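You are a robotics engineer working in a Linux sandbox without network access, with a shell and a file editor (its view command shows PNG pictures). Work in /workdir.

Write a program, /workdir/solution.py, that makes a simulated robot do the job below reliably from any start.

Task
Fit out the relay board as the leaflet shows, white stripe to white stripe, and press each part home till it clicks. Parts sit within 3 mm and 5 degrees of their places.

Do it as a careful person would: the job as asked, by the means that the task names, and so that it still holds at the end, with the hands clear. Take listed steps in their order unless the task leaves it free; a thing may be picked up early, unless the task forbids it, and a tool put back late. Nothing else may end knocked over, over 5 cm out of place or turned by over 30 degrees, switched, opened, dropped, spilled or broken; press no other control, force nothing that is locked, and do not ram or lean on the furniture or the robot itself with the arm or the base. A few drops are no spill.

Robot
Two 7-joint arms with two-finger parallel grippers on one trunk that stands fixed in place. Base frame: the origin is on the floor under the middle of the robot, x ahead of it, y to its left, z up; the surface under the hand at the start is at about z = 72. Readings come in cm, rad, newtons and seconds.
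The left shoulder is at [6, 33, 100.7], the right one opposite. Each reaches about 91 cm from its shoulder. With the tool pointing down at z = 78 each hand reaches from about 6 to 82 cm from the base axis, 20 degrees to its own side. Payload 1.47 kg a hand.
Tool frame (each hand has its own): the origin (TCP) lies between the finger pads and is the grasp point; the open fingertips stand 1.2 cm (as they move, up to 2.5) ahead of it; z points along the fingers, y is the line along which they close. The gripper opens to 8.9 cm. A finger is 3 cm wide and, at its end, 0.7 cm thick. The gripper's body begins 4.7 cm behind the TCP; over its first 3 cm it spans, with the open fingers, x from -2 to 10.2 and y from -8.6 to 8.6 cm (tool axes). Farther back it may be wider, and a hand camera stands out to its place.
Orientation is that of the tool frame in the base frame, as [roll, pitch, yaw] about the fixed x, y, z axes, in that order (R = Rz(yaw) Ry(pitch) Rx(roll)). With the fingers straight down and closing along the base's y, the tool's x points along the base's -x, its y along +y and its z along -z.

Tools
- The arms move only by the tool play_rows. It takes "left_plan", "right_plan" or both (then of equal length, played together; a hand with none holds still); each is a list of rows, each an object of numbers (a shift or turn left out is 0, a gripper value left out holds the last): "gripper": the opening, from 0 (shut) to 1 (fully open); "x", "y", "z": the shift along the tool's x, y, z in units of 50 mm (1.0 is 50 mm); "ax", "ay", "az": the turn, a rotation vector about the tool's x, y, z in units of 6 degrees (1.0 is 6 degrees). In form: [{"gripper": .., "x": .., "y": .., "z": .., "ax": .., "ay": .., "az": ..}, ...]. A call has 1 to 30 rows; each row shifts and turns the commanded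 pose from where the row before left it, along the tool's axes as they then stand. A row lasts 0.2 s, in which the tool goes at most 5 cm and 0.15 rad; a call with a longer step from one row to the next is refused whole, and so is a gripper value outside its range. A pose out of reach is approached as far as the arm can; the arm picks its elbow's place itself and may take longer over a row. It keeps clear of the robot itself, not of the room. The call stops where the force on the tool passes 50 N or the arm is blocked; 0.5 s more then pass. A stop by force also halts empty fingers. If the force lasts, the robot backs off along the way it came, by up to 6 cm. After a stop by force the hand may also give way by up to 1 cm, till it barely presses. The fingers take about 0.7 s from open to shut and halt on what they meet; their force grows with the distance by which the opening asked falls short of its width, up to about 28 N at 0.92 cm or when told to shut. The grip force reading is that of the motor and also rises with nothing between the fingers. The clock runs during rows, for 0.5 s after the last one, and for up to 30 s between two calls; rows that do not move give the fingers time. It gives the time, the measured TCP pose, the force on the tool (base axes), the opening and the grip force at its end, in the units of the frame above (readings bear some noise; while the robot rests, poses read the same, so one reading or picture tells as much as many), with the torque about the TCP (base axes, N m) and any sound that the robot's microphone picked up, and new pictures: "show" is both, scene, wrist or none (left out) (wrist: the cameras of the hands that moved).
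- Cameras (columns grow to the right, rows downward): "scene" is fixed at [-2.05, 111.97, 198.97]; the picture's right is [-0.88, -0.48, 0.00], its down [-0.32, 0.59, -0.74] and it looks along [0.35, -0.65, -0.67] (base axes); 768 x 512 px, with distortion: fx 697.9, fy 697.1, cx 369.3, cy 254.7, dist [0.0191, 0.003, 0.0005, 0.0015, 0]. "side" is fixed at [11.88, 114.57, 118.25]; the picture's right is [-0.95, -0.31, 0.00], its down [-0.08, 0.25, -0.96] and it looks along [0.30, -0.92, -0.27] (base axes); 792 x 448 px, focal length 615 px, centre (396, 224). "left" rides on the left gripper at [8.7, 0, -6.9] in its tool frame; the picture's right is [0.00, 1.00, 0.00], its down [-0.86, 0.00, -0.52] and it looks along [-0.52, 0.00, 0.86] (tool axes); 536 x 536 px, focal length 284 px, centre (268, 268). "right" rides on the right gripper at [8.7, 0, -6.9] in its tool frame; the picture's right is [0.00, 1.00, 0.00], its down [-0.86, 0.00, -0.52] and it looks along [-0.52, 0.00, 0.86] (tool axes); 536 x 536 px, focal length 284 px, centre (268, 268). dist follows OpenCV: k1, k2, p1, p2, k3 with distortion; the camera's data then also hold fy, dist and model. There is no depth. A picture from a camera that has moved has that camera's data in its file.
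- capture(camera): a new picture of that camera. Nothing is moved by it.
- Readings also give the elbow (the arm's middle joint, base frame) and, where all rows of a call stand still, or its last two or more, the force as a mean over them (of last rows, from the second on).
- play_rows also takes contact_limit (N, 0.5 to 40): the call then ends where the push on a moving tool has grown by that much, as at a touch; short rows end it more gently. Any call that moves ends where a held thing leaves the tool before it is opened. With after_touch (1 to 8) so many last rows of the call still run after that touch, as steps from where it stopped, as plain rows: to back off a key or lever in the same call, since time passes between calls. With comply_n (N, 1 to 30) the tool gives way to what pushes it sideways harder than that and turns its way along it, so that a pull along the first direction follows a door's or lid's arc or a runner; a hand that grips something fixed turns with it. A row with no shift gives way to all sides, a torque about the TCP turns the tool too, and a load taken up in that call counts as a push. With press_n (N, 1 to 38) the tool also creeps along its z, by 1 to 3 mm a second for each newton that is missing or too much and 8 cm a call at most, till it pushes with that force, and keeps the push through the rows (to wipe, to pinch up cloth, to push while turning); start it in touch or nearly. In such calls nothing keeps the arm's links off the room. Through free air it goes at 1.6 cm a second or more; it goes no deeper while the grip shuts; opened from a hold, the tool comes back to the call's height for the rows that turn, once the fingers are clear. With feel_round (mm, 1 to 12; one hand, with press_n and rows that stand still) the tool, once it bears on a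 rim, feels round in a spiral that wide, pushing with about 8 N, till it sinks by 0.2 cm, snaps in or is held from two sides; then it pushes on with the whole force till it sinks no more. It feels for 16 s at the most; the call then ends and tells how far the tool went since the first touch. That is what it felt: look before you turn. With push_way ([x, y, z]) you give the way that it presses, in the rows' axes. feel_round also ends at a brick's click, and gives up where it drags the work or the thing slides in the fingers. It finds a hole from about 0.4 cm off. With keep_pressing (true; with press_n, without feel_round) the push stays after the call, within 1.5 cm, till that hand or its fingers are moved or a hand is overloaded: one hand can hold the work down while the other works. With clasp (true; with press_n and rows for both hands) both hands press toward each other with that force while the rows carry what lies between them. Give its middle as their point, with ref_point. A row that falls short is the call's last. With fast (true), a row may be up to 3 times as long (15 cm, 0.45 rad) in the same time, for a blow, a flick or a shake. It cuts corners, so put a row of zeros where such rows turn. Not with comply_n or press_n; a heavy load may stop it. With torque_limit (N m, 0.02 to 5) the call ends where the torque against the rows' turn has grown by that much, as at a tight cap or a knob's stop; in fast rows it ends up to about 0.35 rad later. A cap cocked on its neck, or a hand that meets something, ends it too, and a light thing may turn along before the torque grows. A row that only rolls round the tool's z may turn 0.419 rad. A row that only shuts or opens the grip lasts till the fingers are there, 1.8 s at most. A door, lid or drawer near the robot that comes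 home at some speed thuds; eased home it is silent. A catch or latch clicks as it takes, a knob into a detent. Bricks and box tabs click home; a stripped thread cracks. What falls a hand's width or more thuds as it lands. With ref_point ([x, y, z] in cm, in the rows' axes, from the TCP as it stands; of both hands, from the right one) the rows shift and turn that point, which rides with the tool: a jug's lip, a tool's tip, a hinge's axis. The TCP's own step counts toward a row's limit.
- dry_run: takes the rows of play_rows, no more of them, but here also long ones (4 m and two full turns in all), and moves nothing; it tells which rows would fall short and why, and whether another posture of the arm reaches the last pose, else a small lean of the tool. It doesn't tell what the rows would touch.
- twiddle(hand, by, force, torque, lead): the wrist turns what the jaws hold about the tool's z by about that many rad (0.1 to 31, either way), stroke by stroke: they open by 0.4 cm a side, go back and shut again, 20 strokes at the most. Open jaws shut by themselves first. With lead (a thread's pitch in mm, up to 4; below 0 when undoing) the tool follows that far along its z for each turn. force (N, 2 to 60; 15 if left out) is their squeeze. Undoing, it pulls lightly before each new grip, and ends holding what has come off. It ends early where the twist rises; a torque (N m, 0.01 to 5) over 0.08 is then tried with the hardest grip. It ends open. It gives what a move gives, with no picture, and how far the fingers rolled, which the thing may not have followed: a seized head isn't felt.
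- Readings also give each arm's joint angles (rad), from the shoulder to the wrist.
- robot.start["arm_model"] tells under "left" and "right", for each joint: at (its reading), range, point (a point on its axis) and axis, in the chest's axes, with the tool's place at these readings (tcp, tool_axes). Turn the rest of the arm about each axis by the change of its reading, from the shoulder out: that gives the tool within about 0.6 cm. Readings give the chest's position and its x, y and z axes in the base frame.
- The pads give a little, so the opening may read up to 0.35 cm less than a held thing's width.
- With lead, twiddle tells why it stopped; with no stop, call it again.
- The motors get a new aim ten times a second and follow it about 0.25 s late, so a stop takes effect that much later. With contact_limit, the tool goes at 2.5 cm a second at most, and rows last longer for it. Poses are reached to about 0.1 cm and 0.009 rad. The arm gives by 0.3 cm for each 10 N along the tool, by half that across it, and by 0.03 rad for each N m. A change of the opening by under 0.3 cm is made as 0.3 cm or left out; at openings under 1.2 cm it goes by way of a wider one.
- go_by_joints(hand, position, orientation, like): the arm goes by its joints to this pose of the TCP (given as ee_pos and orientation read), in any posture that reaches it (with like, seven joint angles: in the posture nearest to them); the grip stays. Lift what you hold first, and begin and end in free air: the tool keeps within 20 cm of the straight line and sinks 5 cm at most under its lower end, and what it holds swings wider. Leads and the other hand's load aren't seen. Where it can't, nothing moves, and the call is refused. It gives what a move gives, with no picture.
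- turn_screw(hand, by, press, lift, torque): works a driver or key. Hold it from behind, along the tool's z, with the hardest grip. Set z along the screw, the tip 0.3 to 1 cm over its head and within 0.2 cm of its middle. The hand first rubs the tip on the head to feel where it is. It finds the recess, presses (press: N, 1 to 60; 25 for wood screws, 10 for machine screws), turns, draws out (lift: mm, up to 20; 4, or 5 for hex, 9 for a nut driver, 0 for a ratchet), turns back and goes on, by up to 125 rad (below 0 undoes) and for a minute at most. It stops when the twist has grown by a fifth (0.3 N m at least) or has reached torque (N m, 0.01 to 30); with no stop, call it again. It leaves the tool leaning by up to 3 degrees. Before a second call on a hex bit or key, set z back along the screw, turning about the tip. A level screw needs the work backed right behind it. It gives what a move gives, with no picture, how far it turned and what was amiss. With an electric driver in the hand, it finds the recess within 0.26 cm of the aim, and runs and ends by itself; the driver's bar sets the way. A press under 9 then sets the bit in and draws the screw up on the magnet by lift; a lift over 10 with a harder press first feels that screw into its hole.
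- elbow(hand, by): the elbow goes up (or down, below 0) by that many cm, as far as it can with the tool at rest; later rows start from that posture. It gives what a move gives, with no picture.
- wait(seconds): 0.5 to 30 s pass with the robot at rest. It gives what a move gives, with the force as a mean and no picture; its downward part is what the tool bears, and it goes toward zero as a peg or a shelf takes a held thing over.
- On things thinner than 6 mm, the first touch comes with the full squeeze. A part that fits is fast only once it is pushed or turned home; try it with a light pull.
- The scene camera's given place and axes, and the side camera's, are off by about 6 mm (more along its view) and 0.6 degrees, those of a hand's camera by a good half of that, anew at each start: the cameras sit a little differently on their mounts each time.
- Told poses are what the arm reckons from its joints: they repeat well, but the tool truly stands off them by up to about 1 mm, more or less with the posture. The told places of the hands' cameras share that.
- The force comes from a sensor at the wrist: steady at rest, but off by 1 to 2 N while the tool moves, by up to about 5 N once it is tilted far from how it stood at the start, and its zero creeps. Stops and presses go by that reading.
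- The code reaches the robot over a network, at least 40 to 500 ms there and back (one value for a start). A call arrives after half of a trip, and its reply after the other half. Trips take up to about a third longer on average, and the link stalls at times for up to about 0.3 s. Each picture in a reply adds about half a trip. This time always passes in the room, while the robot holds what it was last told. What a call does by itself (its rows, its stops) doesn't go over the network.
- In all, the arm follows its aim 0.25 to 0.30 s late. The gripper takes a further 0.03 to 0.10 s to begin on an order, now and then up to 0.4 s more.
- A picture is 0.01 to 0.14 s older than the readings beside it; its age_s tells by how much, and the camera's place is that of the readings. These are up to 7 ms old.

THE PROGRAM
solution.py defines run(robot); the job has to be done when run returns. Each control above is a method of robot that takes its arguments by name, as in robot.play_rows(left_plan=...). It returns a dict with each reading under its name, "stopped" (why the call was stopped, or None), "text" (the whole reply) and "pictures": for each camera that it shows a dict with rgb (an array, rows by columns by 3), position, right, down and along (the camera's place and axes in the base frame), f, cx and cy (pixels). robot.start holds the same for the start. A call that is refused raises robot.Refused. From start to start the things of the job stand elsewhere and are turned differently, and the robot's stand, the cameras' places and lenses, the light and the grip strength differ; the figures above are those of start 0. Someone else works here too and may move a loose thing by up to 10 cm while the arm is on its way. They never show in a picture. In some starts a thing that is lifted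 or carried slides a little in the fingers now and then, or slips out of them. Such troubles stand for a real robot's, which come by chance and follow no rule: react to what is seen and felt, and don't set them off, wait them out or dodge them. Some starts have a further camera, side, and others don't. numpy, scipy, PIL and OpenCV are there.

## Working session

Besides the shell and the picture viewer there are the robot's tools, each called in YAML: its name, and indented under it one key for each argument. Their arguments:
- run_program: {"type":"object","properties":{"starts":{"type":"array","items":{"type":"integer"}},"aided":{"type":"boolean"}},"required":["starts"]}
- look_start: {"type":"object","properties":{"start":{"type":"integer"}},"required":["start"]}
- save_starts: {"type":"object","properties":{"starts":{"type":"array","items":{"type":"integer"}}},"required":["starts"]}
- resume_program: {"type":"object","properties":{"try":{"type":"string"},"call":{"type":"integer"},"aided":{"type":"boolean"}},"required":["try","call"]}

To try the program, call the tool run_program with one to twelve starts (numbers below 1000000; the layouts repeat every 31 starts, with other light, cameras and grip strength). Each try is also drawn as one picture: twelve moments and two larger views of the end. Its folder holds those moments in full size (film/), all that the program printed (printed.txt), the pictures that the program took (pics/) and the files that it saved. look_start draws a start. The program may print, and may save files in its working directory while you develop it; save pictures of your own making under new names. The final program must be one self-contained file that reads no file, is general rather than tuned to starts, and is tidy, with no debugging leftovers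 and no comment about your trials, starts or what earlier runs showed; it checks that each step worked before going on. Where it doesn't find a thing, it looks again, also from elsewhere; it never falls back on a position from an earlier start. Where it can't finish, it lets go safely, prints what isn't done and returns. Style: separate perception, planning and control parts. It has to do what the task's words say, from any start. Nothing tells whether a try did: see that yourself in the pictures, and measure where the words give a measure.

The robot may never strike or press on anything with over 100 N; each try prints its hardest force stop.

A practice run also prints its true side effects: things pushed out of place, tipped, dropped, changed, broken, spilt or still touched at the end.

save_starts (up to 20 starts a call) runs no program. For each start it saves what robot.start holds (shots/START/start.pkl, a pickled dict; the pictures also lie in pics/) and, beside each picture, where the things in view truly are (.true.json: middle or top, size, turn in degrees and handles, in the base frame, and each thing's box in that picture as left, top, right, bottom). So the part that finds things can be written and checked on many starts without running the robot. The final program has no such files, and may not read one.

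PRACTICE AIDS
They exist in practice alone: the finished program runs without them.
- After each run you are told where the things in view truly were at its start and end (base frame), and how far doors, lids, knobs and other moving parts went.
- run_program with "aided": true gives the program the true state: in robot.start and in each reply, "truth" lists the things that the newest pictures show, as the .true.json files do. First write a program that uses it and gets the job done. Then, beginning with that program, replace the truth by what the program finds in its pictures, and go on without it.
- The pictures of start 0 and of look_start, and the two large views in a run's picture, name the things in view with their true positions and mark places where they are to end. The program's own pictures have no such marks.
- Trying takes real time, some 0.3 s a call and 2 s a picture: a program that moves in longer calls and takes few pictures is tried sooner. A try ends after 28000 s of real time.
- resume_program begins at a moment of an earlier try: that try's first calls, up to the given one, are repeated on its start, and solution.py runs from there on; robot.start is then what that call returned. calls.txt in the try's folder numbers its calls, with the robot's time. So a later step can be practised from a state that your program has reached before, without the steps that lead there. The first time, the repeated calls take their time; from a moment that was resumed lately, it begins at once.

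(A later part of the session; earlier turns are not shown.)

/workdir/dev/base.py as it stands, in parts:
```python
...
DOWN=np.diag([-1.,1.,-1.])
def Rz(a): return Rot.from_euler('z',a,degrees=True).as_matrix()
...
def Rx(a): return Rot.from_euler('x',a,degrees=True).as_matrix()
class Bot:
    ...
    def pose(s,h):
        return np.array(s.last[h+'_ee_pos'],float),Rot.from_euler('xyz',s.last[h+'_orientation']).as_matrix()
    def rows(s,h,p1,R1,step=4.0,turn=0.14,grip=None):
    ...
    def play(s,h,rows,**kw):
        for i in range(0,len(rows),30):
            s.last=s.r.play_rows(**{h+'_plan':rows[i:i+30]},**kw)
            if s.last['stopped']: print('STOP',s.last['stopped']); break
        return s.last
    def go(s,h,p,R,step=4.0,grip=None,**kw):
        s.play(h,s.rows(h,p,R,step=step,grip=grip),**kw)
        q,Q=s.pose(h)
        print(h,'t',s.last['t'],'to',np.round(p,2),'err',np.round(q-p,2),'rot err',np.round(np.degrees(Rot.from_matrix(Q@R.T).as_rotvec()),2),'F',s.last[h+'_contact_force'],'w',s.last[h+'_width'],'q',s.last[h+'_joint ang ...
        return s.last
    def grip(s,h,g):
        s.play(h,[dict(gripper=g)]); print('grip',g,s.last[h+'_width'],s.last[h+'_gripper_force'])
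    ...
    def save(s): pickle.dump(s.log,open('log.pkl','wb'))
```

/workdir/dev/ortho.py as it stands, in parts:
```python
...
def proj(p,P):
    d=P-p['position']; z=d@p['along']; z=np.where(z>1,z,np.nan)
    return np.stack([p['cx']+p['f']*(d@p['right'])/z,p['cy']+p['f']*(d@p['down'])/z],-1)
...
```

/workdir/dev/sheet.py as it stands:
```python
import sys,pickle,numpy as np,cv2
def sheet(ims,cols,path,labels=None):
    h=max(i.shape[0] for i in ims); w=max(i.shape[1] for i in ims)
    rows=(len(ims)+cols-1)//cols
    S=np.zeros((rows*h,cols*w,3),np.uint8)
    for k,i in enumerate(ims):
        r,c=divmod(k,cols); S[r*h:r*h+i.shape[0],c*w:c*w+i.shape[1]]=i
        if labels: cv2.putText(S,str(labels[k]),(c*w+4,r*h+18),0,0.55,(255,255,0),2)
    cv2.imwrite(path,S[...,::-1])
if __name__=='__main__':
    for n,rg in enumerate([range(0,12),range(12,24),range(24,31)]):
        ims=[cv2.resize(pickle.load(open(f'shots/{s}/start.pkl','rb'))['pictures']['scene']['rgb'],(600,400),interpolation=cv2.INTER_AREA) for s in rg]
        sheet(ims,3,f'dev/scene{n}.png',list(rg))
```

View /workdir/dev/a.png

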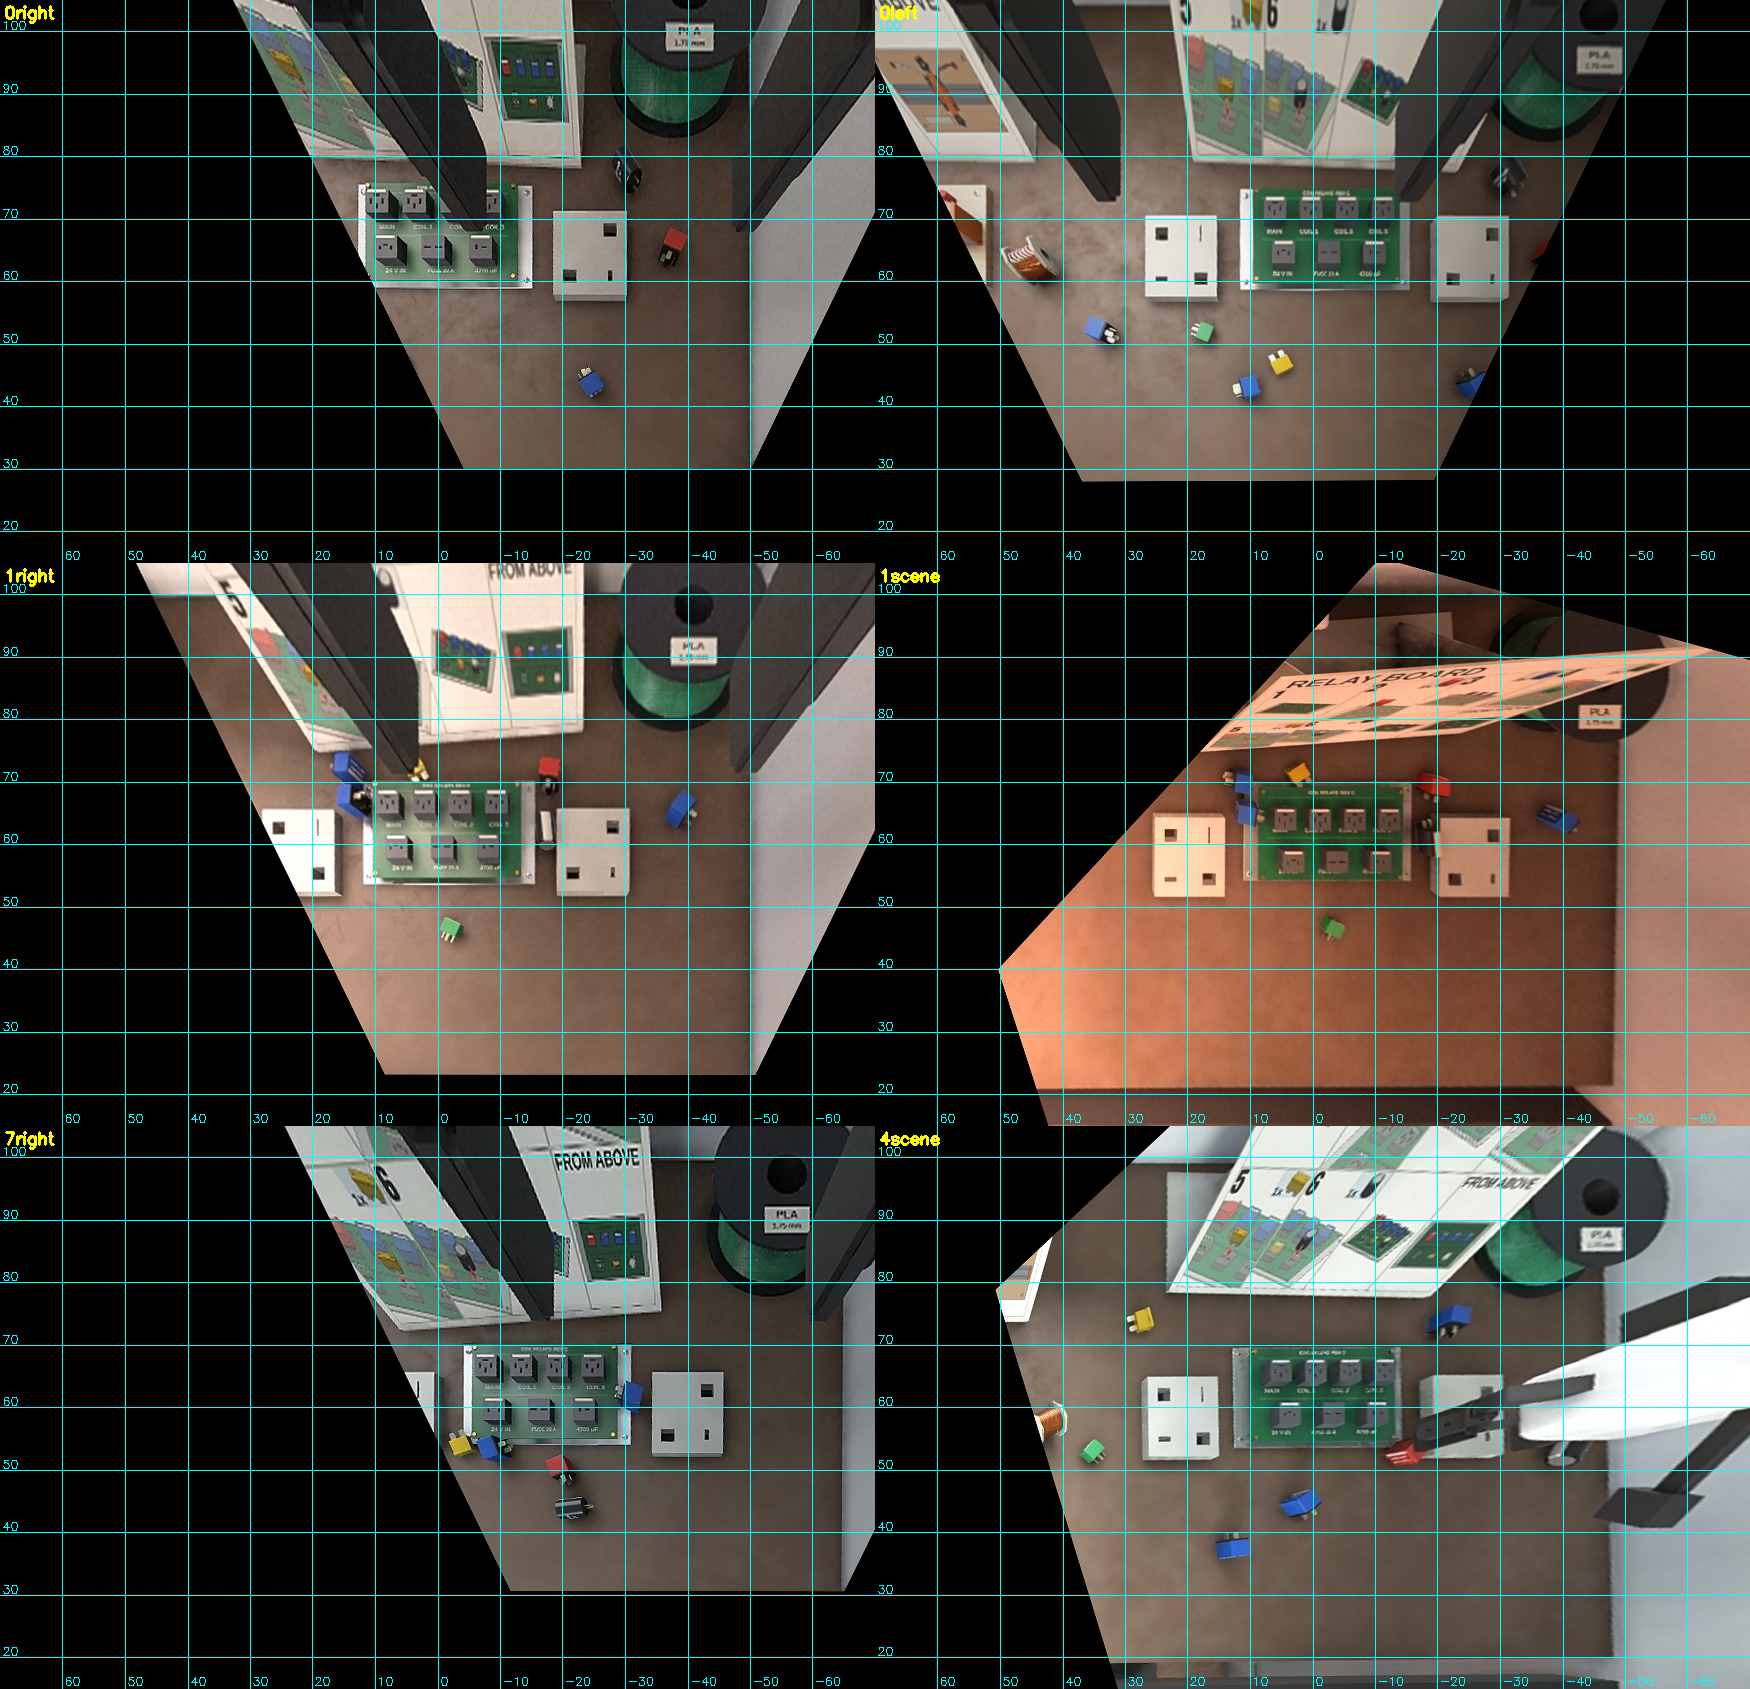

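```bash
cd /workdir; cat > dev/kin0.py <<'E'
import numpy as np,pickle,cv2,sys
sys.path.insert(0,'/workdir/dev')
from scipy.spatial.transform import Rotation as Rot
from ortho import proj
from sheet import sheet
def fk(q,side,zc=100.7):
    P=np.array([[6,33,0],[6,33,0],[6,33,29.3],[11.25,33,29.3],[3.5,33,63.55],[3.5,33,63.55],[-4.1,33,73.25]],float);P[:,1]*=side;P[:,2]+=zc
    A=np.array([[0,0,-side],[0,1,0]]*4,float)[:7]
    R=np.eye(3);t=np.zeros(3);out=[]
    for j in range(7):
        Rj=Rot.from_rotvec(A[j]*q[j]).as_matrix()
        t=t+R@(P[j]-Rj@P[j]);R=R@Rj;out.append((R,R@P[j]+t))
    return out
S=[(1,(0,6.5,0),5.6),(1,(0,4,9),5.2),(1,(0,0,18),5),(2,(0,0,-6),5),(3,(0,0,0),5.5),(3,(0,8,0),5.5),(3,(-4,6,6),5),(3,(-7.75,1,14),5),(4,(0,0,-15),4.8),(4,(0,3,-8),4.8),(4,(0,6.5,0),4.6),(5,(0,0,0),4.6),(6,(0,0,-10),4.6),(6,(0,0,-4),4.6),(6,(0,0,2),4.6)]
if __name__=='__main__':
  ims=[]
  for s,c in [(0,'scene'),(0,'side'),(5,'scene'),(6,'scene')]:
    d=pickle.load(open(f'shots/{s}/start.pkl','rb'));p=d['pictures'][c];im=cv2.resize(p['rgb'],None,fx=1.2,fy=1.2)
    for h,side in(('left',1),('right',-1)):
        F=fk(d[h+'_joint angles'],side)
        for j,o,r in S:
            P=F[j][1]+F[j][0]@(np.array(o)*[1,side,1]);uv=proj(p,P)*1.2;z=(P-p['position'])@p['along']
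            if np.isfinite(uv).all(): cv2.circle(im,tuple(np.round(uv).astype(int)),int(1.2*p['f']*r/z),(255,0,0) if side>0 else (0,0,255),1)
    ims.append(im)
  sheet(ims,2,'dev/a.png')
  F=fk([-0.251, 0.574, 0.244, 1.81, -0.19, 0.775, -3.046],-1)
  print([round((F[j][1]+F[j][0]@(np.array(o)*[1,-1,1]))[1]-r,1) for j,o,r in S])
  F=fk([0.586, -0.312, -0.449, 2.29, -0.147, 1.14, -2.923],-1)
  print([round((F[j][1]+F[j][0]@(np.array(o)*[1,-1,1]))[1]-r,1) for j,o,r in S])
  for s in range(31):
    d=pickle.load(open(f'shots/{s}/start.pkl','rb'));F=fk(d['right_joint angles'],-1)
    print(s,d['chest position'],min([round((F[j][1]+F[j][0]@(np.array(o)*[1,-1,1]))[1]-r,1) for j,o,r in S]),d['right_joint angles'],d['left_joint angles'])
E
python dev/kin0.py
```

```text
[np.float64(-44.9), np.float64(-43.3), np.float64(-40.4), np.float64(-41.1), np.float64(-42.3), np.float64(-50.2), np.float64(-47.8), np.float64(-42.9), np.float64(-41.3), np.float64(-43.9), np.float64(-46.7), np.float64(-40.2), np.float64(-39.5), np.float64(-39.5), np.float64(-39.5)]
[np.float64(-44.0), np.float64(-43.1), np.float64(-41.1), np.float64(-42.0), np.float64(-42.9), np.float64(-50.7), np.float64(-47.3), np.float64(-41.0), np.float64(-38.8), np.float64(-40.4), np.float64(-42.0), np.float64(-35.7), np.float64(-34.0), np.float64(-34.0), np.float64(-34.0)]
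0 [0.01, 0.0, 100.72] -49.8 [0.614, -0.264, -0.431, 2.26, -0.12, 1.124, -2.894] [0.473, -0.056, 0.077, 1.859, 0.003, 1.339, -2.59]
1 [0.01, 0.0, 100.69] -49.4 [0.501, -0.374, -0.145, 2.101, -0.052, 1.408, -2.766] [0.681, -0.297, -0.26, 2.145, -0.079, 1.285, -2.686]
2 [-0.01, 0.0, 100.69] -49.5 [0.6, -0.271, -0.358, 2.194, -0.101, 1.203, -2.854] [1.332, -0.304, -0.798, 2.124, -0.229, 1.241, -2.51]
3 [-0.0, -0.0, 100.7] -49.5 [0.92, -0.274, -0.44, 2.061, -0.119, 1.33, -2.62] [0.777, -0.148, -0.271, 2.042, -0.042, 1.243, -2.621]
4 [0.01, -0.01, 100.68] -42.9 [-1.773, -0.447, 1.464, 1.78, 0.449, 1.424, 2.751] [0.506, -0.065, 0.019, 2.075, 0.0, 1.131, -2.616]
5 [-0.01, 0.01, 100.72] -47.8 [-0.599, 0.169, 0.831, 1.845, -0.136, 1.185, -2.868] [0.393, 0.007, 0.07, 1.939, 0.0, 1.196, -2.679]
6 [-0.02, -0.01, 100.7] -59.7 [1.337, -0.672, -0.754, 2.129, -0.442, 1.539, -2.423] [0.494, -0.017, 0.07, 2.004, 0.002, 1.154, -2.578]
7 [-0.02, -0.02, 100.69] -46.3 [-1.052, -0.314, 0.819, 2.066, 0.236, 1.3, 2.82] [0.853, -0.257, -0.178, 2.037, -0.045, 1.358, -2.45]
8 [-0.01, 0.0, 100.69] -54.6 [0.826, -0.51, -0.442, 2.217, -0.215, 1.398, -2.672] [0.703, -0.213, -0.232, 2.023, -0.051, 1.326, -2.653]
9 [-0.0, -0.01, 100.71] -45.2 [0.058, 0.054, 0.15, 1.887, -0.009, 1.201, -2.93] [0.688, -0.278, -0.25, 2.058, -0.068, 1.353, -2.679]
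10 [-0.01, -0.01, 100.7] -54.2 [0.939, -0.459, -0.524, 2.241, -0.232, 1.311, -2.62] [2.126, -0.658, -1.59, 1.876, -0.682, 1.319, -2.412]
11 [-0.0, -0.02, 100.69] -49.6 [0.571, -0.267, -0.387, 2.262, -0.11, 1.127, -2.897] [0.499, -0.096, 0.021, 1.937, 0.002, 1.3, -2.62]
12 [-0.0, 0.01, 100.7] -49.8 [0.576, -0.36, -0.201, 2.131, -0.072, 1.363, -2.738] [1.196, -0.496, -0.674, 2.086, -0.305, 1.461, -2.522]
13 [-0.01, 0.01, 100.71] -59.9 [1.332, -0.682, -0.75, 2.135, -0.445, 1.545, -2.424] [0.677, -0.291, -0.26, 2.183, -0.079, 1.243, -2.688]
14 [0.01, 0.0, 100.72] -54.3 [1.082, -0.449, -0.597, 2.11, -0.253, 1.412, -2.569] [0.695, -0.241, -0.243, 2.072, -0.059, 1.307, -2.667]
15 [-0.01, 0.0, 100.7] -49.3 [1.115, -0.206, -0.731, 2.185, -0.152, 1.114, -2.679] [-0.363, 0.265, 0.754, 1.768, -0.195, 1.185, -2.693]
16 [-0.0, 0.02, 100.7] -53.6 [0.941, -0.433, -0.518, 2.232, -0.218, 1.299, -2.62] [0.564, -0.108, -0.045, 1.93, -0.005, 1.319, -2.623]
17 [-0.0, 0.0, 100.69] -49.5 [0.38, -0.557, 0.068, 2.391, 0.038, 1.307, -2.714] [0.456, -0.096, 0.047, 2.098, 0.005, 1.141, -2.637]
18 [-0.01, -0.0, 100.71] -49.6 [0.48, -0.391, -0.147, 2.253, -0.058, 1.276, -2.78] [0.489, -0.068, 0.049, 1.977, 0.003, 1.232, -2.608]
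19 [0.0, -0.01, 100.7] -41.5 [-1.114, -0.634, 0.894, 2.119, 0.482, 1.466, 2.759] [0.412, 0.052, 0.192, 1.988, -0.01, 1.103, -2.532]
20 [-0.01, -0.0, 100.71] -54.7 [-1.197, -0.415, 0.618, 2.149, 0.243, 1.347, 2.464] [0.501, 0.176, 0.223, 1.691, -0.04, 1.278, -2.409]
21 [-0.01, -0.01, 100.72] -52.9 [1.377, -0.269, -1.203, 2.005, -0.264, 1.246, -2.868] [0.44, -0.084, 0.075, 2.063, 0.005, 1.162, -2.628]
22 [-0.01, 0.01, 100.72] -52.7 [1.169, -0.302, -0.894, 2.22, -0.26, 1.127, -2.73] [0.705, -0.208, -0.23, 2.014, -0.049, 1.33, -2.651]
23 [0.02, -0.0, 100.71] -53.8 [1.131, -0.332, -0.929, 2.157, -0.283, 1.201, -2.808] [0.705, -0.192, -0.225, 2.033, -0.044, 1.295, -2.646]
24 [-0.0, 0.0, 100.73] -49.7 [0.375, -0.571, 0.063, 2.485, 0.037, 1.225, -2.726] [0.681, -0.291, -0.258, 2.152, -0.077, 1.272, -2.686]
25 [0.01, 0.0, 100.72] -49.7 [0.927, -0.274, -0.471, 2.203, -0.131, 1.185, -2.621] [0.738, -0.342, -0.119, 2.079, -0.04, 1.403, -2.508]
26 [-0.01, -0.01, 100.7] -48.7 [0.349, -0.408, -0.047, 2.236, -0.019, 1.314, -2.831] [0.696, -0.211, -0.232, 2.1, -0.051, 1.248, -2.656]
27 [-0.01, 0.01, 100.71] -48.8 [0.88, -0.178, -0.609, 2.107, -0.108, 1.183, -2.824] [0.41, -0.061, -0.11, 2.066, -0.007, 1.134, -2.838]
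28 [-0.01, -0.0, 100.7] -49.5 [0.965, -0.267, -0.478, 2.073, -0.126, 1.309, -2.608] [-0.188, 0.318, 0.436, 1.639, -0.141, 1.218, -2.864]
29 [0.0, -0.0, 100.71] -54.7 [0.735, -0.602, -0.257, 2.552, -0.155, 1.178, -2.56] [0.508, -0.066, 0.019, 2.068, 0.002, 1.14, -2.615]
30 [0.0, 0.0, 100.71] -59.5 [1.347, -0.653, -0.794, 2.196, -0.452, 1.45, -2.414] [0.7, -0.176, -0.222, 2.096, -0.042, 1.218, -2.644]
```

View /workdir/dev/a.png

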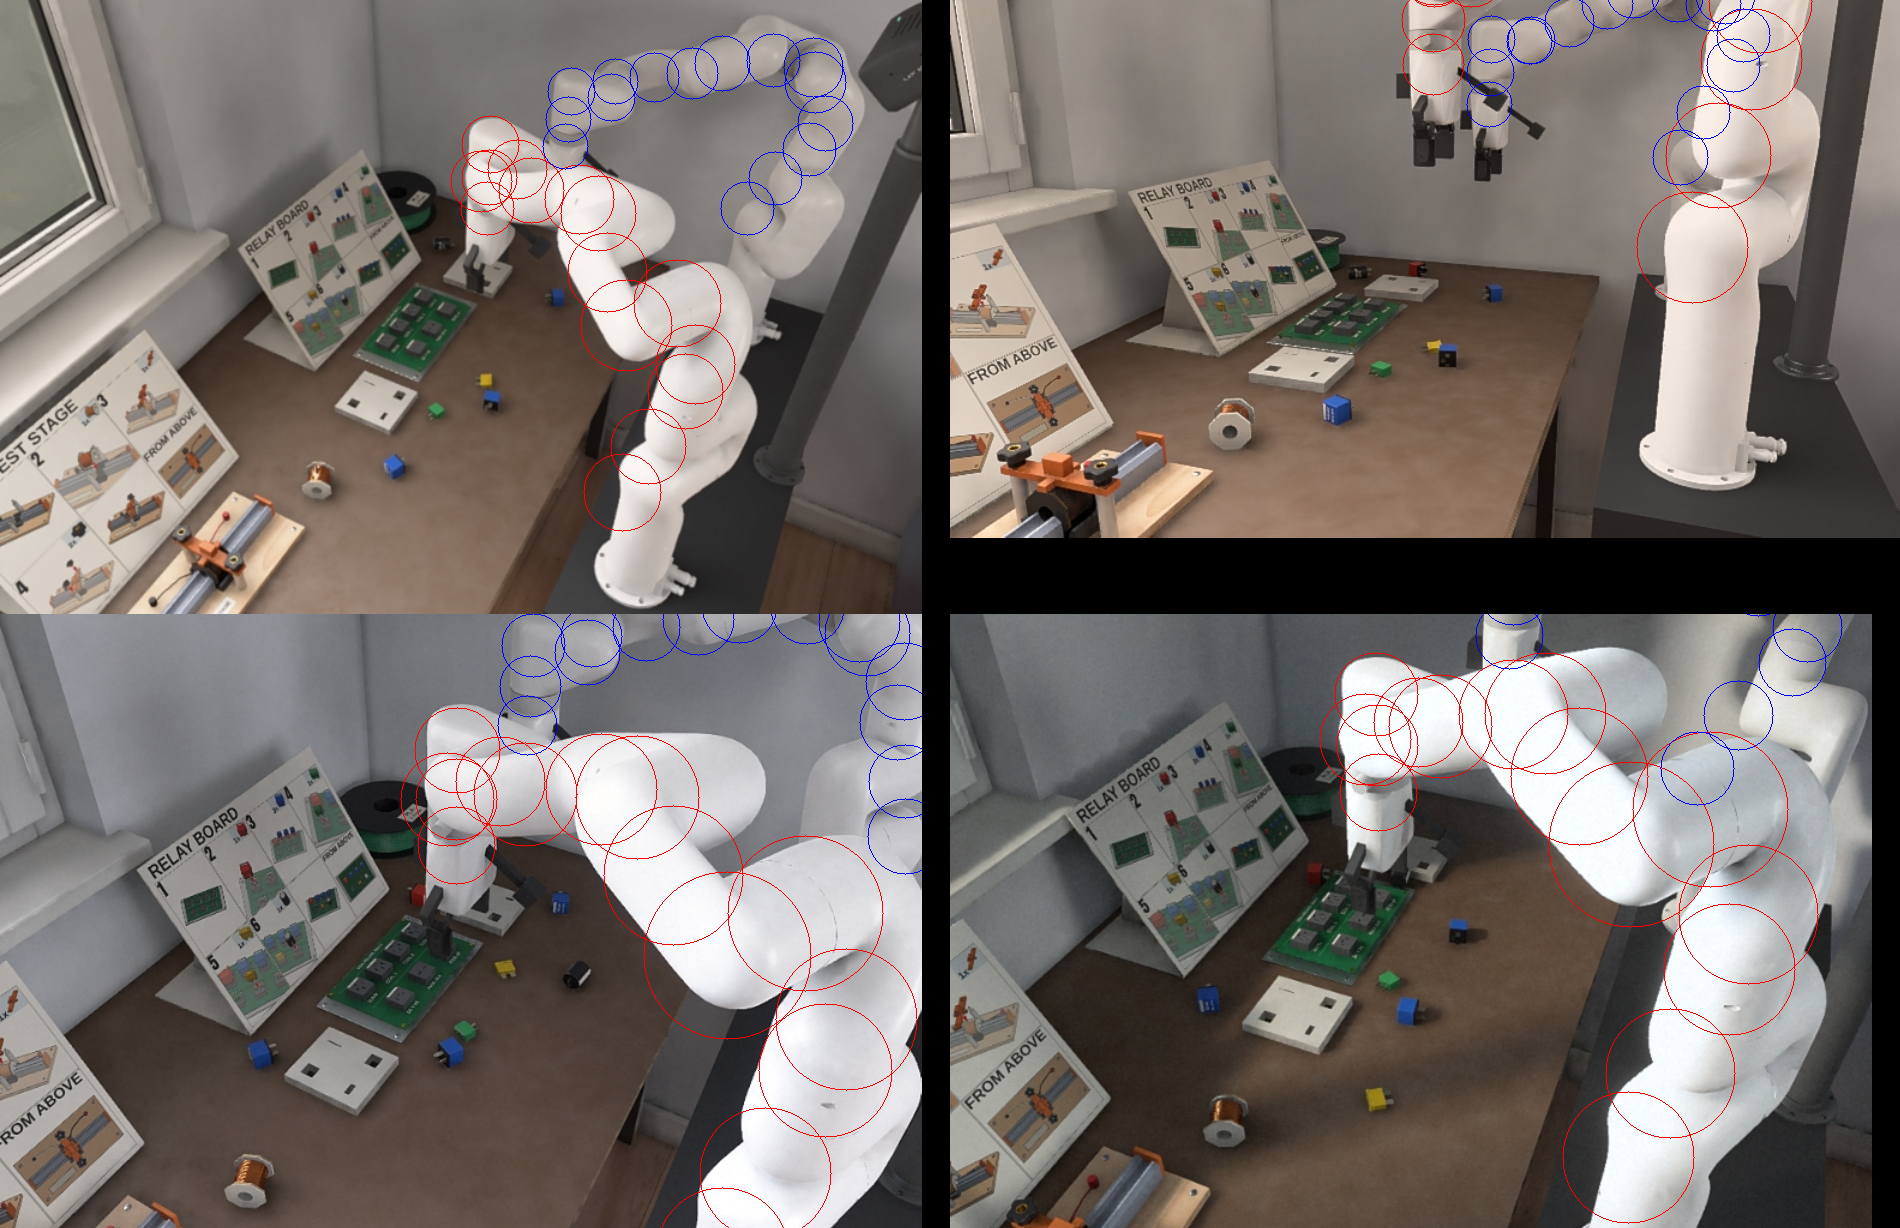

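```bash
cd /workdir; cat > dev/kin.py <<'E'
import numpy as np
from scipy.spatial.transform import Rotation as Rot
SIDE={'left':1.0,'right':-1.0}
def unit(v): return v/np.maximum(np.linalg.norm(v,axis=-1,keepdims=True),1e-9)
def rot(ax,a):
    a=np.asarray(a,float);R=np.zeros(a.shape+(3,3));i,j,k=ax,(ax+1)%3,(ax+2)%3
    R[...,i,i]=1;R[...,j,j]=R[...,k,k]=np.cos(a);R[...,k,j]=np.sin(a);R[...,j,k]=-np.sin(a);return R
UP=np.array([5.25,0,29.3]);FORE=np.array([-7.75,0,34.25]);HAND=np.array([-7.6,0,24.68])
LO=np.array([-3.054,-2.024,-3.054,-0.052,-3.054,-1.658,-3.054]);HI=np.array([3.054,2.059,3.054,3.159,3.054,3.106,3.054])
SPH=[(1,(0,-8,0),6),(1,(0,-5,9),5.4),(1,(0,0,18),5),(2,(0,0,-6),5),(3,(0,0,0),5.5),(3,(0,8,0),5.6),(3,(-4,6,6),5),(3,(-7.75,1,14),5),(4,(0,0,-15),4.8),(4,(0,-4,-8),4.8),(4,(0,-7.5,0),4.8),(5,(0,0,0),4.6),(6,(0,0,-10),4.6),(6,(0,0,-4),4.6),(6,(0,0,2),4.6)]
class Kin:
    def __init__(s,h,zc=100.7):
        s.side=SIDE[h];s.S=np.array([6,33*s.side,zc]);s.sg=np.array([-s.side,1]*4)[:7]
    def frames(s,q):
        q=np.asarray(q)*s.sg;R=[];M=np.eye(3)
        for j in range(7): M=M@rot(2-j%2,q[...,j]);R.append(M)
        S=s.S+0*q[...,:3];E=S+R[2]@UP;W=E+R[3]@FORE
        return R,[S,S,S+R[2][...,2]*29.3,E,W,W,W+R[5]@np.array([-7.6,0,9.7])]
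    def fk(s,q):
        R,P=s.frames(q);return P[5]+R[5]@HAND,R[6]*[-1,-1,1]
    def spheres(s,q):
        R,P=s.frames(q);return np.stack([P[j]+R[j]@(np.array(o)*[1,s.side,1]) for j,o,r in SPH],-2),np.array([r for _,_,r in SPH])
    def ik(s,p,R,sw=np.radians(np.arange(-90,91,7.5))):
        n=len(sw);sw=np.tile(sw,2);fl=np.repeat([1.,-1.],n)[:,None];z=R[:,2]
        a,b=np.linalg.norm(UP),np.linalg.norm(FORE);al,be=np.arctan2(UP[0],UP[2]),np.arctan2(-FORE[0],FORE[2])
        a5=np.tile(unit(p-24.68*z-s.S),(2*n,1))
        u=-fl*unit(a5-(a5@z)[:,None]*z)
        for it in range(40):
            W=p-HAND[2]*z-HAND[0]*u;d=np.linalg.norm(W-s.S,axis=1);e=(W-s.S)/d[:,None]
            up=unit([0,0,1]-e[:,2:]*e);v=np.cos(sw)[:,None]*up+np.sin(sw)[:,None]*s.side*np.cross(up,e)
            g=np.arccos(np.clip((a*a+d*d-b*b)/(2*a*d),-1,1))+al
            k=np.arccos(np.clip((b*b+d*d-a*a)/(2*b*d),-1,1))+be
            a5=np.cos(k)[:,None]*e-np.sin(k)[:,None]*v
            u=unit(0.3*u-0.7*fl*unit(a5-(a5@z)[:,None]*z))
        z3=np.cos(g)[:,None]*e+np.sin(g)[:,None]*v;y=np.cross(v,e)
        R3=np.stack([np.cross(y,z3),y,z3],-1);R4=np.stack([np.cross(y,a5),y,a5],-1)
        def zyz(M,sg): return np.stack([np.arctan2(sg*M[:,1,2],sg*M[:,0,2]),sg*np.arccos(np.clip(M[:,2,2],-1,1)),np.arctan2(sg*M[:,2,1],-sg*M[:,2,0])],-1)
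        w=zyz(R4.transpose(0,2,1)@(R*[-1,-1,1]),fl[:,0])
        q=np.concatenate([np.c_[zyz(R3,sg),g+k,w] for sg in(1,-1)])*s.sg;sw=np.tile(sw,2)
        pp,RR=s.fk(q);ok=(np.linalg.norm(pp-p,axis=1)<0.03)&(np.abs(RR-R).max((1,2))<2e-3)&(q>LO+0.04).all(1)&(q<HI-0.04).all(1)
        return q[ok],sw[ok]
    def swivel(s,q):
        R,P=s.frames(q);e=unit(P[4]-s.S);up=unit([0,0,1]-e[2]*e);v=np.cross(e,R[2][:,1])
        return np.degrees(np.arctan2(v@np.cross(up,e)*s.side,v@up))
E
python - <<'E'
import sys; sys.path.insert(0,'/workdir/dev')
from kin import *
from base import *
np.set_printoptions(precision=2,suppress=True,linewidth=150)
k=Kin('right');print(k.fk([0.61366, -0.26302, -0.43075, 2.2595, -0.12008, 1.12399, -2.8941]),k.swivel(np.array([0.61366, -0.26302, -0.43075, 2.2595, -0.12008, 1.12399, -2.8941])))
k2=Kin('left');print(k2.fk([0.47333, -0.0555, 0.07697, 1.8586, 0.00367, 1.33797, -2.59059]))
for p,R in [([45.58,-27.1,97.74],DOWN),([63,-40,75],DOWN),([45,-2,85],Rx(45)@DOWN)]:
  q,sw=k.ik(np.array(p),R,np.radians(np.arange(-90,91,15)))
  for a,b in zip(q,sw):
    if a[5]>0:
      c,r=k.spheres(a);print(int(round(np.degrees(b))),a,(c[:,1]-r).min().round(1),(c[:,1]+r).max().round(1),(c[:,2]-r).min().round(1))
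  print()
E
```

```text
(array([ 45.59, -27.14,  97.73]), array([[-1., -0.,  0.],
       [-0.,  1.,  0.],
       [-0.,  0., -1.]])) 7.5049735210368365
(array([ 45.45,   8.68, 105.22]), array([[-1., -0.,  0.],
       [-0.,  1.,  0.],
       [-0.,  0., -1.]]))
-90 [ 1.52  1.36 -2.08  2.15  1.1   1.86  2.39] -38.6 0.3 94.7
-75 [ 1.64  1.15 -2.02  2.17  0.97  1.67  2.48] -39.5 -1.5 94.7
-60 [ 1.76  0.93 -1.99  2.19  0.83  1.49  2.6 ] -40.5 -4.7 94.7
-45 [ 1.9   0.72 -2.01  2.22  0.66  1.34  2.74] -41.6 -9.3 94.7
-30 [ 2.1   0.51 -2.11  2.24  0.46  1.22  2.9 ] -43.1 -13.2 94.7
15 [-2.19  0.33  2.41  2.25 -0.24  1.15 -2.79] -52.9 -17.9 94.7
30 [-1.81  0.51  2.11  2.24 -0.46  1.22 -2.61] -58.0 -19.7 94.7
45 [-1.61  0.72  2.01  2.22 -0.66  1.34 -2.44] -61.9 -21.5 94.7
60 [-1.46  0.93  1.99  2.19 -0.83  1.49 -2.3 ] -64.2 -22.5 94.7
75 [-1.34  1.15  2.02  2.17 -0.97  1.67 -2.19] -64.7 -22.5 94.7
90 [-1.22  1.36  2.08  2.15 -1.1   1.86 -2.09] -63.5 -22.5 94.7
-90 [-1.62 -1.36  1.07  2.15  1.1   1.86  2.39] -39.4 0.3 94.7
-75 [-1.5  -1.15  1.12  2.17  0.97  1.67  2.48] -38.5 -1.5 94.7
-60 [-1.38 -0.93  1.15  2.19  0.83  1.49  2.6 ] -37.5 -4.7 94.7
-45 [-1.24 -0.72  1.13  2.22  0.66  1.34  2.74] -36.4 -9.3 94.7
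-30 [-1.04 -0.51  1.03  2.24  0.46  1.22  2.9 ] -34.9 -13.2 94.7
0 [ 0.15 -0.24 -0.    2.26 -0.    1.12 -2.99] -46.8 -16.0 94.7
15 [ 0.96 -0.33 -0.73  2.25 -0.24  1.15 -2.79] -52.9 -17.9 94.7
30 [ 1.33 -0.51 -1.03  2.24 -0.46  1.22 -2.61] -58.0 -19.7 94.7
45 [ 1.54 -0.72 -1.13  2.22 -0.66  1.34 -2.44] -61.9 -21.5 94.7
60 [ 1.68 -0.93 -1.15  2.19 -0.83  1.49 -2.3 ] -64.2 -22.5 94.7
75 [ 1.8  -1.15 -1.12  2.17 -0.97  1.67 -2.19] -64.7 -22.5 94.7
90 [ 1.92 -1.36 -1.07  2.15 -1.1   1.86 -2.09] -63.5 -22.5 94.7

-90 [ 0.86  1.58 -1.56  1.69  1.58  1.56  2.31] -44.6 -8.7 83.4
-75 [ 0.84  1.38 -1.39  1.69  1.4   1.37  2.32] -44.6 -9.4 83.4
-60 [ 0.78  1.18 -1.21  1.71  1.21  1.18  2.36] -44.6 -11.3 83.4
-45 [ 0.68  1.   -1.    1.73  0.99  1.01  2.44] -44.6 -14.4 83.4
-30 [ 0.51  0.83 -0.75  1.75  0.72  0.86  2.57] -44.6 -18.7 83.4
-15 [ 0.25  0.7  -0.41  1.78  0.39  0.74  2.77] -44.6 -19.2 83.4
15 [-0.49  0.7   0.41  1.78 -0.39  0.74 -3.01] -55.0 -19.9 83.4
30 [-0.76  0.83  0.75  1.75 -0.72  0.86 -2.82] -59.4 -21.2 83.4
45 [-0.93  1.    1.    1.73 -0.99  1.01 -2.69] -62.4 -22.2 83.4
60 [-1.03  1.18  1.21  1.71 -1.21  1.18 -2.61] -63.8 -22.9 83.4
75 [-1.08  1.38  1.39  1.69 -1.4   1.37 -2.57] -63.8 -23.3 83.4
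90 [-1.1   1.58  1.56  1.69 -1.58  1.56 -2.55] -62.4 -23.4 83.4
-90 [-2.28 -1.58  1.59  1.69  1.58  1.56  2.31] -44.6 -8.7 83.4
-75 [-2.3  -1.38  1.75  1.69  1.4   1.37  2.32] -44.6 -9.4 83.4
-60 [-2.36 -1.18  1.93  1.71  1.21  1.18  2.36] -44.7 -11.3 83.4
-45 [-2.46 -1.    2.14  1.73  0.99  1.01  2.44] -45.2 -14.4 83.4
-30 [-2.63 -0.83  2.4   1.75  0.72  0.86  2.57] -46.0 -18.7 83.4
-15 [-2.9  -0.7   2.73  1.78  0.39  0.74  2.77] -46.8 -24.1 83.4
15 [ 2.65 -0.7  -2.73  1.78 -0.39  0.74 -3.01] -55.0 -28.7 83.4
30 [ 2.38 -0.83 -2.4   1.75 -0.72  0.86 -2.82] -59.4 -30.5 83.4
45 [ 2.21 -1.   -2.14  1.73 -0.99  1.01 -2.69] -62.4 -31.8 83.4
60 [ 2.11 -1.18 -1.93  1.71 -1.21  1.18 -2.61] -63.8 -31.1 83.4
75 [ 2.06 -1.38 -1.75  1.69 -1.4   1.37 -2.57] -63.8 -30.7 83.4
90 [ 2.04 -1.58 -1.59  1.69 -1.58  1.56 -2.55] -62.4 -30.6 83.4

-90 [ 1.75  1.54 -1.68  2.37  2.17  2.04  2.7 ] -40.4 2.2 89.6
-75 [ 1.76  1.29 -1.62  2.35  2.    1.83  2.6 ] -40.5 1.0 89.6
-60 [ 1.76  1.03 -1.54  2.34  1.86  1.62  2.53] -40.5 -1.7 89.6
-45 [ 1.73  0.78 -1.45  2.32  1.73  1.39  2.49] -40.3 -5.8 89.6
-30 [ 1.65  0.54 -1.3   2.32  1.61  1.16  2.47] -39.6 -6.6 89.6
-15 [ 1.4   0.31 -0.99  2.32  1.48  0.93  2.47] -37.7 -6.6 89.6
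0 [0.47 0.18 0.   2.33 1.32 0.71 2.52] -41.1 -6.6 89.6
15 [-0.49  0.31  1.01  2.36  1.1   0.49  2.62] -46.9 -6.6 89.6
30 [-0.77  0.54  1.3   2.41  0.7   0.3   2.89] -52.4 -6.6 89.6
45 [-0.89  0.81  1.34  2.45 -0.14  0.21 -2.77] -58.0 -6.6 89.6
60 [-0.96  1.09  1.34  2.39 -0.86  0.35 -2.24] -61.4 -6.6 89.6
75 [-1.    1.35  1.41  2.35 -1.18  0.56 -2.04] -62.2 -6.6 89.6
90 [-1.03  1.6   1.49  2.33 -1.38  0.78 -1.96] -61.1 -6.6 85.9
-90 [-1.39 -1.54  1.46  2.37  2.17  2.04  2.7 ] -37.6 2.2 89.6
-75 [-1.38 -1.29  1.53  2.35  2.    1.83  2.6 ] -37.5 1.0 89.6
-60 [-1.38 -1.03  1.6   2.34  1.86  1.62  2.53] -37.5 -1.7 89.6
-45 [-1.41 -0.78  1.7   2.32  1.73  1.39  2.49] -37.7 -5.8 89.6
-30 [-1.49 -0.54  1.84  2.32  1.61  1.16  2.47] -38.4 -6.6 89.6
-15 [-1.74 -0.31  2.15  2.32  1.48  0.93  2.47] -40.3 -6.6 89.6
15 [ 2.65 -0.31 -2.13  2.36  1.1   0.49  2.62] -46.9 -6.6 89.6
30 [ 2.37 -0.54 -1.84  2.41  0.7   0.3   2.89] -52.4 -6.6 89.6
45 [ 2.25 -0.81 -1.81  2.45 -0.14  0.21 -2.77] -58.0 -6.6 89.6
60 [ 2.18 -1.09 -1.8   2.39 -0.86  0.35 -2.24] -61.4 -6.6 89.6
75 [ 2.14 -1.35 -1.73  2.35 -1.18  0.56 -2.04] -62.2 -6.6 89.6
90 [ 2.11 -1.6  -1.65  2.33 -1.38  0.78 -1.96] -61.1 -6.6 85.9
```

```bash
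cd /workdir; cat > dev/exp.py <<'E'
import sys; sys.path.insert(0,'/workdir/dev')
from base import *
from kin import *
np.set_printoptions(precision=2,suppress=True,linewidth=170)
class Bot2(Bot):
    def __init__(s,robot,wall=-50.4):
        super().__init__(robot); s.k={h:Kin(h) for h in SIDE}; s.wall=wall
    def q(s,h): return np.array(s.last[h+'_joint angles'])
    def rep(s,h,p,R,tag=''):
        q,Q=s.pose(h);c,r=s.k[h].spheres(s.q(h))
        print(tag,h[0],'t',s.last['t'],np.round(p,2),'e',np.round(q-p,2),'r',np.round(np.degrees(Rot.from_matrix(Q@R.T).as_rotvec()),2),'F',s.last[h+'_contact_force'],'w',s.last[h+'_width'],'q',s.q(h),'sw %.0f'%s.k[h].swivel(s.q(h)),'miny %.1f'%(c[:,1]-r).min(),s.last['stopped'] or '')
    def choose(s,h,p,R,sw=None):
        q,w=s.k[h].ik(np.array(p,float),R); c,r=s.k[h].spheres(q)
        cl=(c[...,1]-r).min(1)-s.wall
        want=sw if sw is not None else (-25 if h=='right' else 20)
        cost=np.abs(q-s.q(h))@np.array([1,1,1,1,.5,.5,.15])+5*np.maximum(0,4-cl)+np.abs(np.degrees(w)-want)/15+3*(q[:,5]<0.25)+2*np.maximum(0,np.abs(q[:,6])-2.8)
        return q[np.argmin(cost)]
    def jgo(s,h,p,R,sw=None):
        q=s.choose(h,p,R,sw)
        t=time.time()
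        try: s.last=s.r.go_by_joints(hand=h,position=[float(v) for v in p],orientation=Rot.from_matrix(R).as_euler('xyz').tolist(),like=q.tolist())
        except s.r.Refused as e: print('REFUSED',e,q); return
        s.rep(h,np.array(p,float),R,'J dq %.2f'%np.abs(q-s.q(h)).max())
    def go(s,h,p,R,step=4.0,grip=None,**kw):
        s.play(h,s.rows(h,p,R,step=step,grip=grip),**kw); s.rep(h,np.array(p,float),R,'L')
    def shot(s,c,tag=''):
        r=s.r.capture(camera=c); s.log.append((tag,c,r['pictures'][c],{k:v for k,v in s.last.items() if k not in('pictures',)})); return r
E
cat > solution.py <<'E'
import sys; sys.path.insert(0,'/workdir/dev')
from exp import *
def run(robot):
    b=Bot2(robot)
    t0=time.time()
    b.jgo('right',[45,-25,98],DOWN,-25); print(b.last['text'])
    b.go('right',[50,-28,90],DOWN)
    b.go('right',[55,-32,85],DOWN)
    b.go('right',[55,-32,80],DOWN)
    for i in range(3):
        b.play('right',[dict(x=0.0)]*10); b.rep('right',np.array([55,-32,80]),DOWN,'still')
    for i in range(6):
        b.play('right',[dict(x=0.004)]); b.rep('right',np.array([55,-32,80]),DOWN,'0.2mm')
    for i in range(4): b.go('right',[55,-32,80],DOWN)
    b.jgo('right',[55,-32,80],DOWN,-25)
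    for i in range(2):
        b.last=robot.wait(seconds=1); b.rep('right',np.array([55,-32,80]),DOWN,'wait')
    print('real',time.time()-t0)
    # gripper map and finger pictures over the holder
    b.jgo('left',[62,20.5,80],DOWN)
    for g in (1,0.8,0.6,0.4,0.3,0.15,0):
        b.grip('left',g); b.shot('left','fing')
    b.grip('left',0.5)
    # hand to hand
    RA=Rx(-45)@Rz(-90)@DOWN   # left tool points down-right, camera underneath
    RB=Rx(45)@DOWN
    print(RA,RB)
    C=np.array([45,-2,86.])
    b.jgo('left',C-RA[:,2]*8,RA); b.grip('left',0.32)
    b.jgo('right',C-RB[:,2]*14,RB,-10); b.grip('right',0.5)
    b.shot('left','hh');b.shot('right','hh');b.shot('side','hh')
    b.go('left',C-RA[:,2]*1.5+RB[:,2]*1.4,RA)
    b.shot('left','hh');b.shot('right','hh')
    for d in (8,5,3.5,2.6):
        print(robot.dry_run(right_plan=b.rows('right',C-RB[:,2]*d,RB))['text'])
        b.go('right',C-RB[:,2]*d,RB,step=1.5,contact_limit=5)
    print(b.last['text'])
    b.shot('left','hh');b.shot('right','hh');b.shot('side','hh');b.shot('scene','hh')
    b.go('right',C-RB[:,2]*14,RB)
    print('real',time.time()-t0)
    b.save()
E
```

```text
(no output)
```

run_program:
  starts: [0]
  aided: true

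```text
start 0: the program ran to its end; ended at 84 s after 59 calls; force stops 0; side effects: none; picture: runs/005_start0/film.png
truly, at the start (base frame, cm): red relay middle [63.4, -36.6, 73.4], turned -24.0 degrees; blue relay middle [51.3, 32.4, 73.4], turned 69.0 degrees; blue relay middle [42.6, 10.5, 73.4], turned -76.0 degrees; blue relay middle [43.8, -24.5, 73.4], turned -148.0 degrees; terminal block middle [51.6, 17.5, 72.7], turned -21.0 degrees; yellow fuse middle [46.9, 5.2, 72.5], turned -64.0 degrees; large capacitor middle [75.1, -30.3, 73.5], turned -149.0 degrees; right parts holder middle [63.0, -24.5, 72.8], turned -90.0 degrees; left parts holder middle [63.0, 20.5, 72.8], turned -90.0 degrees
truly, at the end (base frame, cm): red relay middle [63.4, -36.6, 73.4], turned -24.0 degrees; blue relay middle [51.3, 32.4, 73.4], turned 69.0 degrees; blue relay middle [42.6, 10.5, 73.4], turned -76.0 degrees; blue relay middle [43.8, -24.5, 73.4], turned -148.0 degrees; terminal block middle [51.6, 17.5, 72.7], turned -21.0 degrees; yellow fuse middle [46.9, 5.2, 72.5], turned -64.0 degrees; large capacitor middle [75.1, -30.3, 73.5], turned -149.0 degrees; left parts holder middle [63.0, 20.5, 72.8], turned -90.0 degrees; right parts holder middle [63.0, -24.5, 72.8], turned -90.0 degrees; leaflet middle [87.8, -2.3, 85.3], turned -92.0 degrees
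-2.79] sw 8 miny 11.3 
grip 1 8.88 0.0
grip 0.8 7.08 0.0
grip 0.6 5.29 0.1
grip 0.4 3.61 0.0
grip 0.3 2.69 0.1
grip 0.15 1.29 0.1
grip 0 0.0 22.2
grip 0.5 4.44 0.0
[[-0.    1.    0.  ]
 [ 0.71  0.   -0.71]
 [-0.71 -0.   -0.71]] [[-1.    0.    0.  ]
 [ 0.    0.71  0.71]
 [ 0.    0.71 -0.71]]
J dq 0.14 l t 60.5 [45.    3.66 91.66] e [ 0.01 -0.03 -0.02] r [-0.03 -0.02 -0.25] F [0.4, -1.0, 0.0] w 4.44 q [0.27 0.01 0.14 2.35 1.13 0.8  1.14] sw 0 miny 8.2 
grip 0.32 2.83 0.1
J dq 0.01 r t 64.0 [ 45.  -11.9  95.9] e [-0.03  0.04 -0.01] r [-0.22  0.   -0.09] F [-0.3, 0.0, 0.1] w 8.88 q [ 0.17 -0.15  0.01  2.39  0.97  1.    2.73] sw -0 miny -46.3 
grip 0.5 4.44 0.0
L l t 68.8 [45.    0.05 86.07] e [-0.05  0.08 -0.02] r [-0.03  0.06 -0.05] F [0.4, -0.6, 0.2] w 2.83 q [0.32 0.18 0.2  2.31 1.29 0.67 1.01] sw 2 miny 4.8 
every row is in reach
L r t 73.7 [45.   -7.66 91.66] e [-0.01 -0.01  0.05] r [-0.1   0.11 -0.03] F [-0.1, -0.1, 0.1] w 4.44 q [ 0.24 -0.04  0.07  2.39  1.09  0.86  2.67] sw -0 miny -44.9 
every row is in reach
L r t 76.3 [45.   -5.54 89.54] e [-0.06  0.05 -0.05] r [-0.1   0.11 -0.03] F [-0.2, -0.2, 0.1] w 4.44 q [0.27 0.03 0.1  2.38 1.16 0.8  2.63] sw 0 miny -43.9 
every row is in reach
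L r t 78.3 [45.   -4.47 88.47] e [ 0.   -0.02  0.07] r [ 0.07 -0.29  0.03] F [-0.1, 0.0, 0.0] w 4.44 q [0.28 0.06 0.12 2.37 1.2  0.76 2.6 ] sw 0 miny -43.4 
every row is in reach
L r t 80.0 [45.   -3.84 87.84] e [ 0.07 -0.06 -0.09] r [ 0.3   0.29 -0.09] F [0.0, -0.1, 0.1] w 4.44 q [0.29 0.09 0.13 2.36 1.22 0.75 2.59] sw 1 miny -43.0 
t: 80.0
left_ee_pos: [44.93, 0.13, 86.07]
left_orientation: [-3.14, 0.786, 1.571]
left_contact_force: [0.6, -0.9, 0.1]
left_ft_torque: [0.1, 0.06, -0.05]
left_width: 2.83
left_gripper_force: 0.1
left_joint angles: [0.321, 0.175, 0.199, 2.309, 1.288, 0.661, 1.011]
left_elbow: [15.3, 28.82, 128.71]
right_ee_pos: [45.07, -3.9, 87.75]
right_orientation: [2.351, -0.005, 3.14]
right_contact_force: [0.0, -0.1, 0.1]
right_ft_torque: [0.0, 0.0, -0.01]
right_width: 4.44
right_gripper_force: 0.0
right_joint angles: [0.29, 0.091, 0.126, 2.36, 1.222, 0.754, 2.592]
right_elbow: [13.28, -30.1, 129.39]
right joints allow a turn about the tool's z of: [0.349, -5.585]
chest position: [0.02, 0.0, 100.72]
chest axes: [[1.0, 0.0, -0.0001], [0.0, 1.0, 0.0], [0.0001, 0.0, 1.0]]
L r t 84.1 [ 45.  -11.9  95.9] e [-0.1   0.02  0.04] r [ 0.01 -0.29 -0.02] F [-0.1, 0.1, 0.4] w 4.44 q [ 0.17 -0.16  0.01  2.39  0.97  1.    2.73] sw -0 miny -46.3 
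real 78.59781050682068
```

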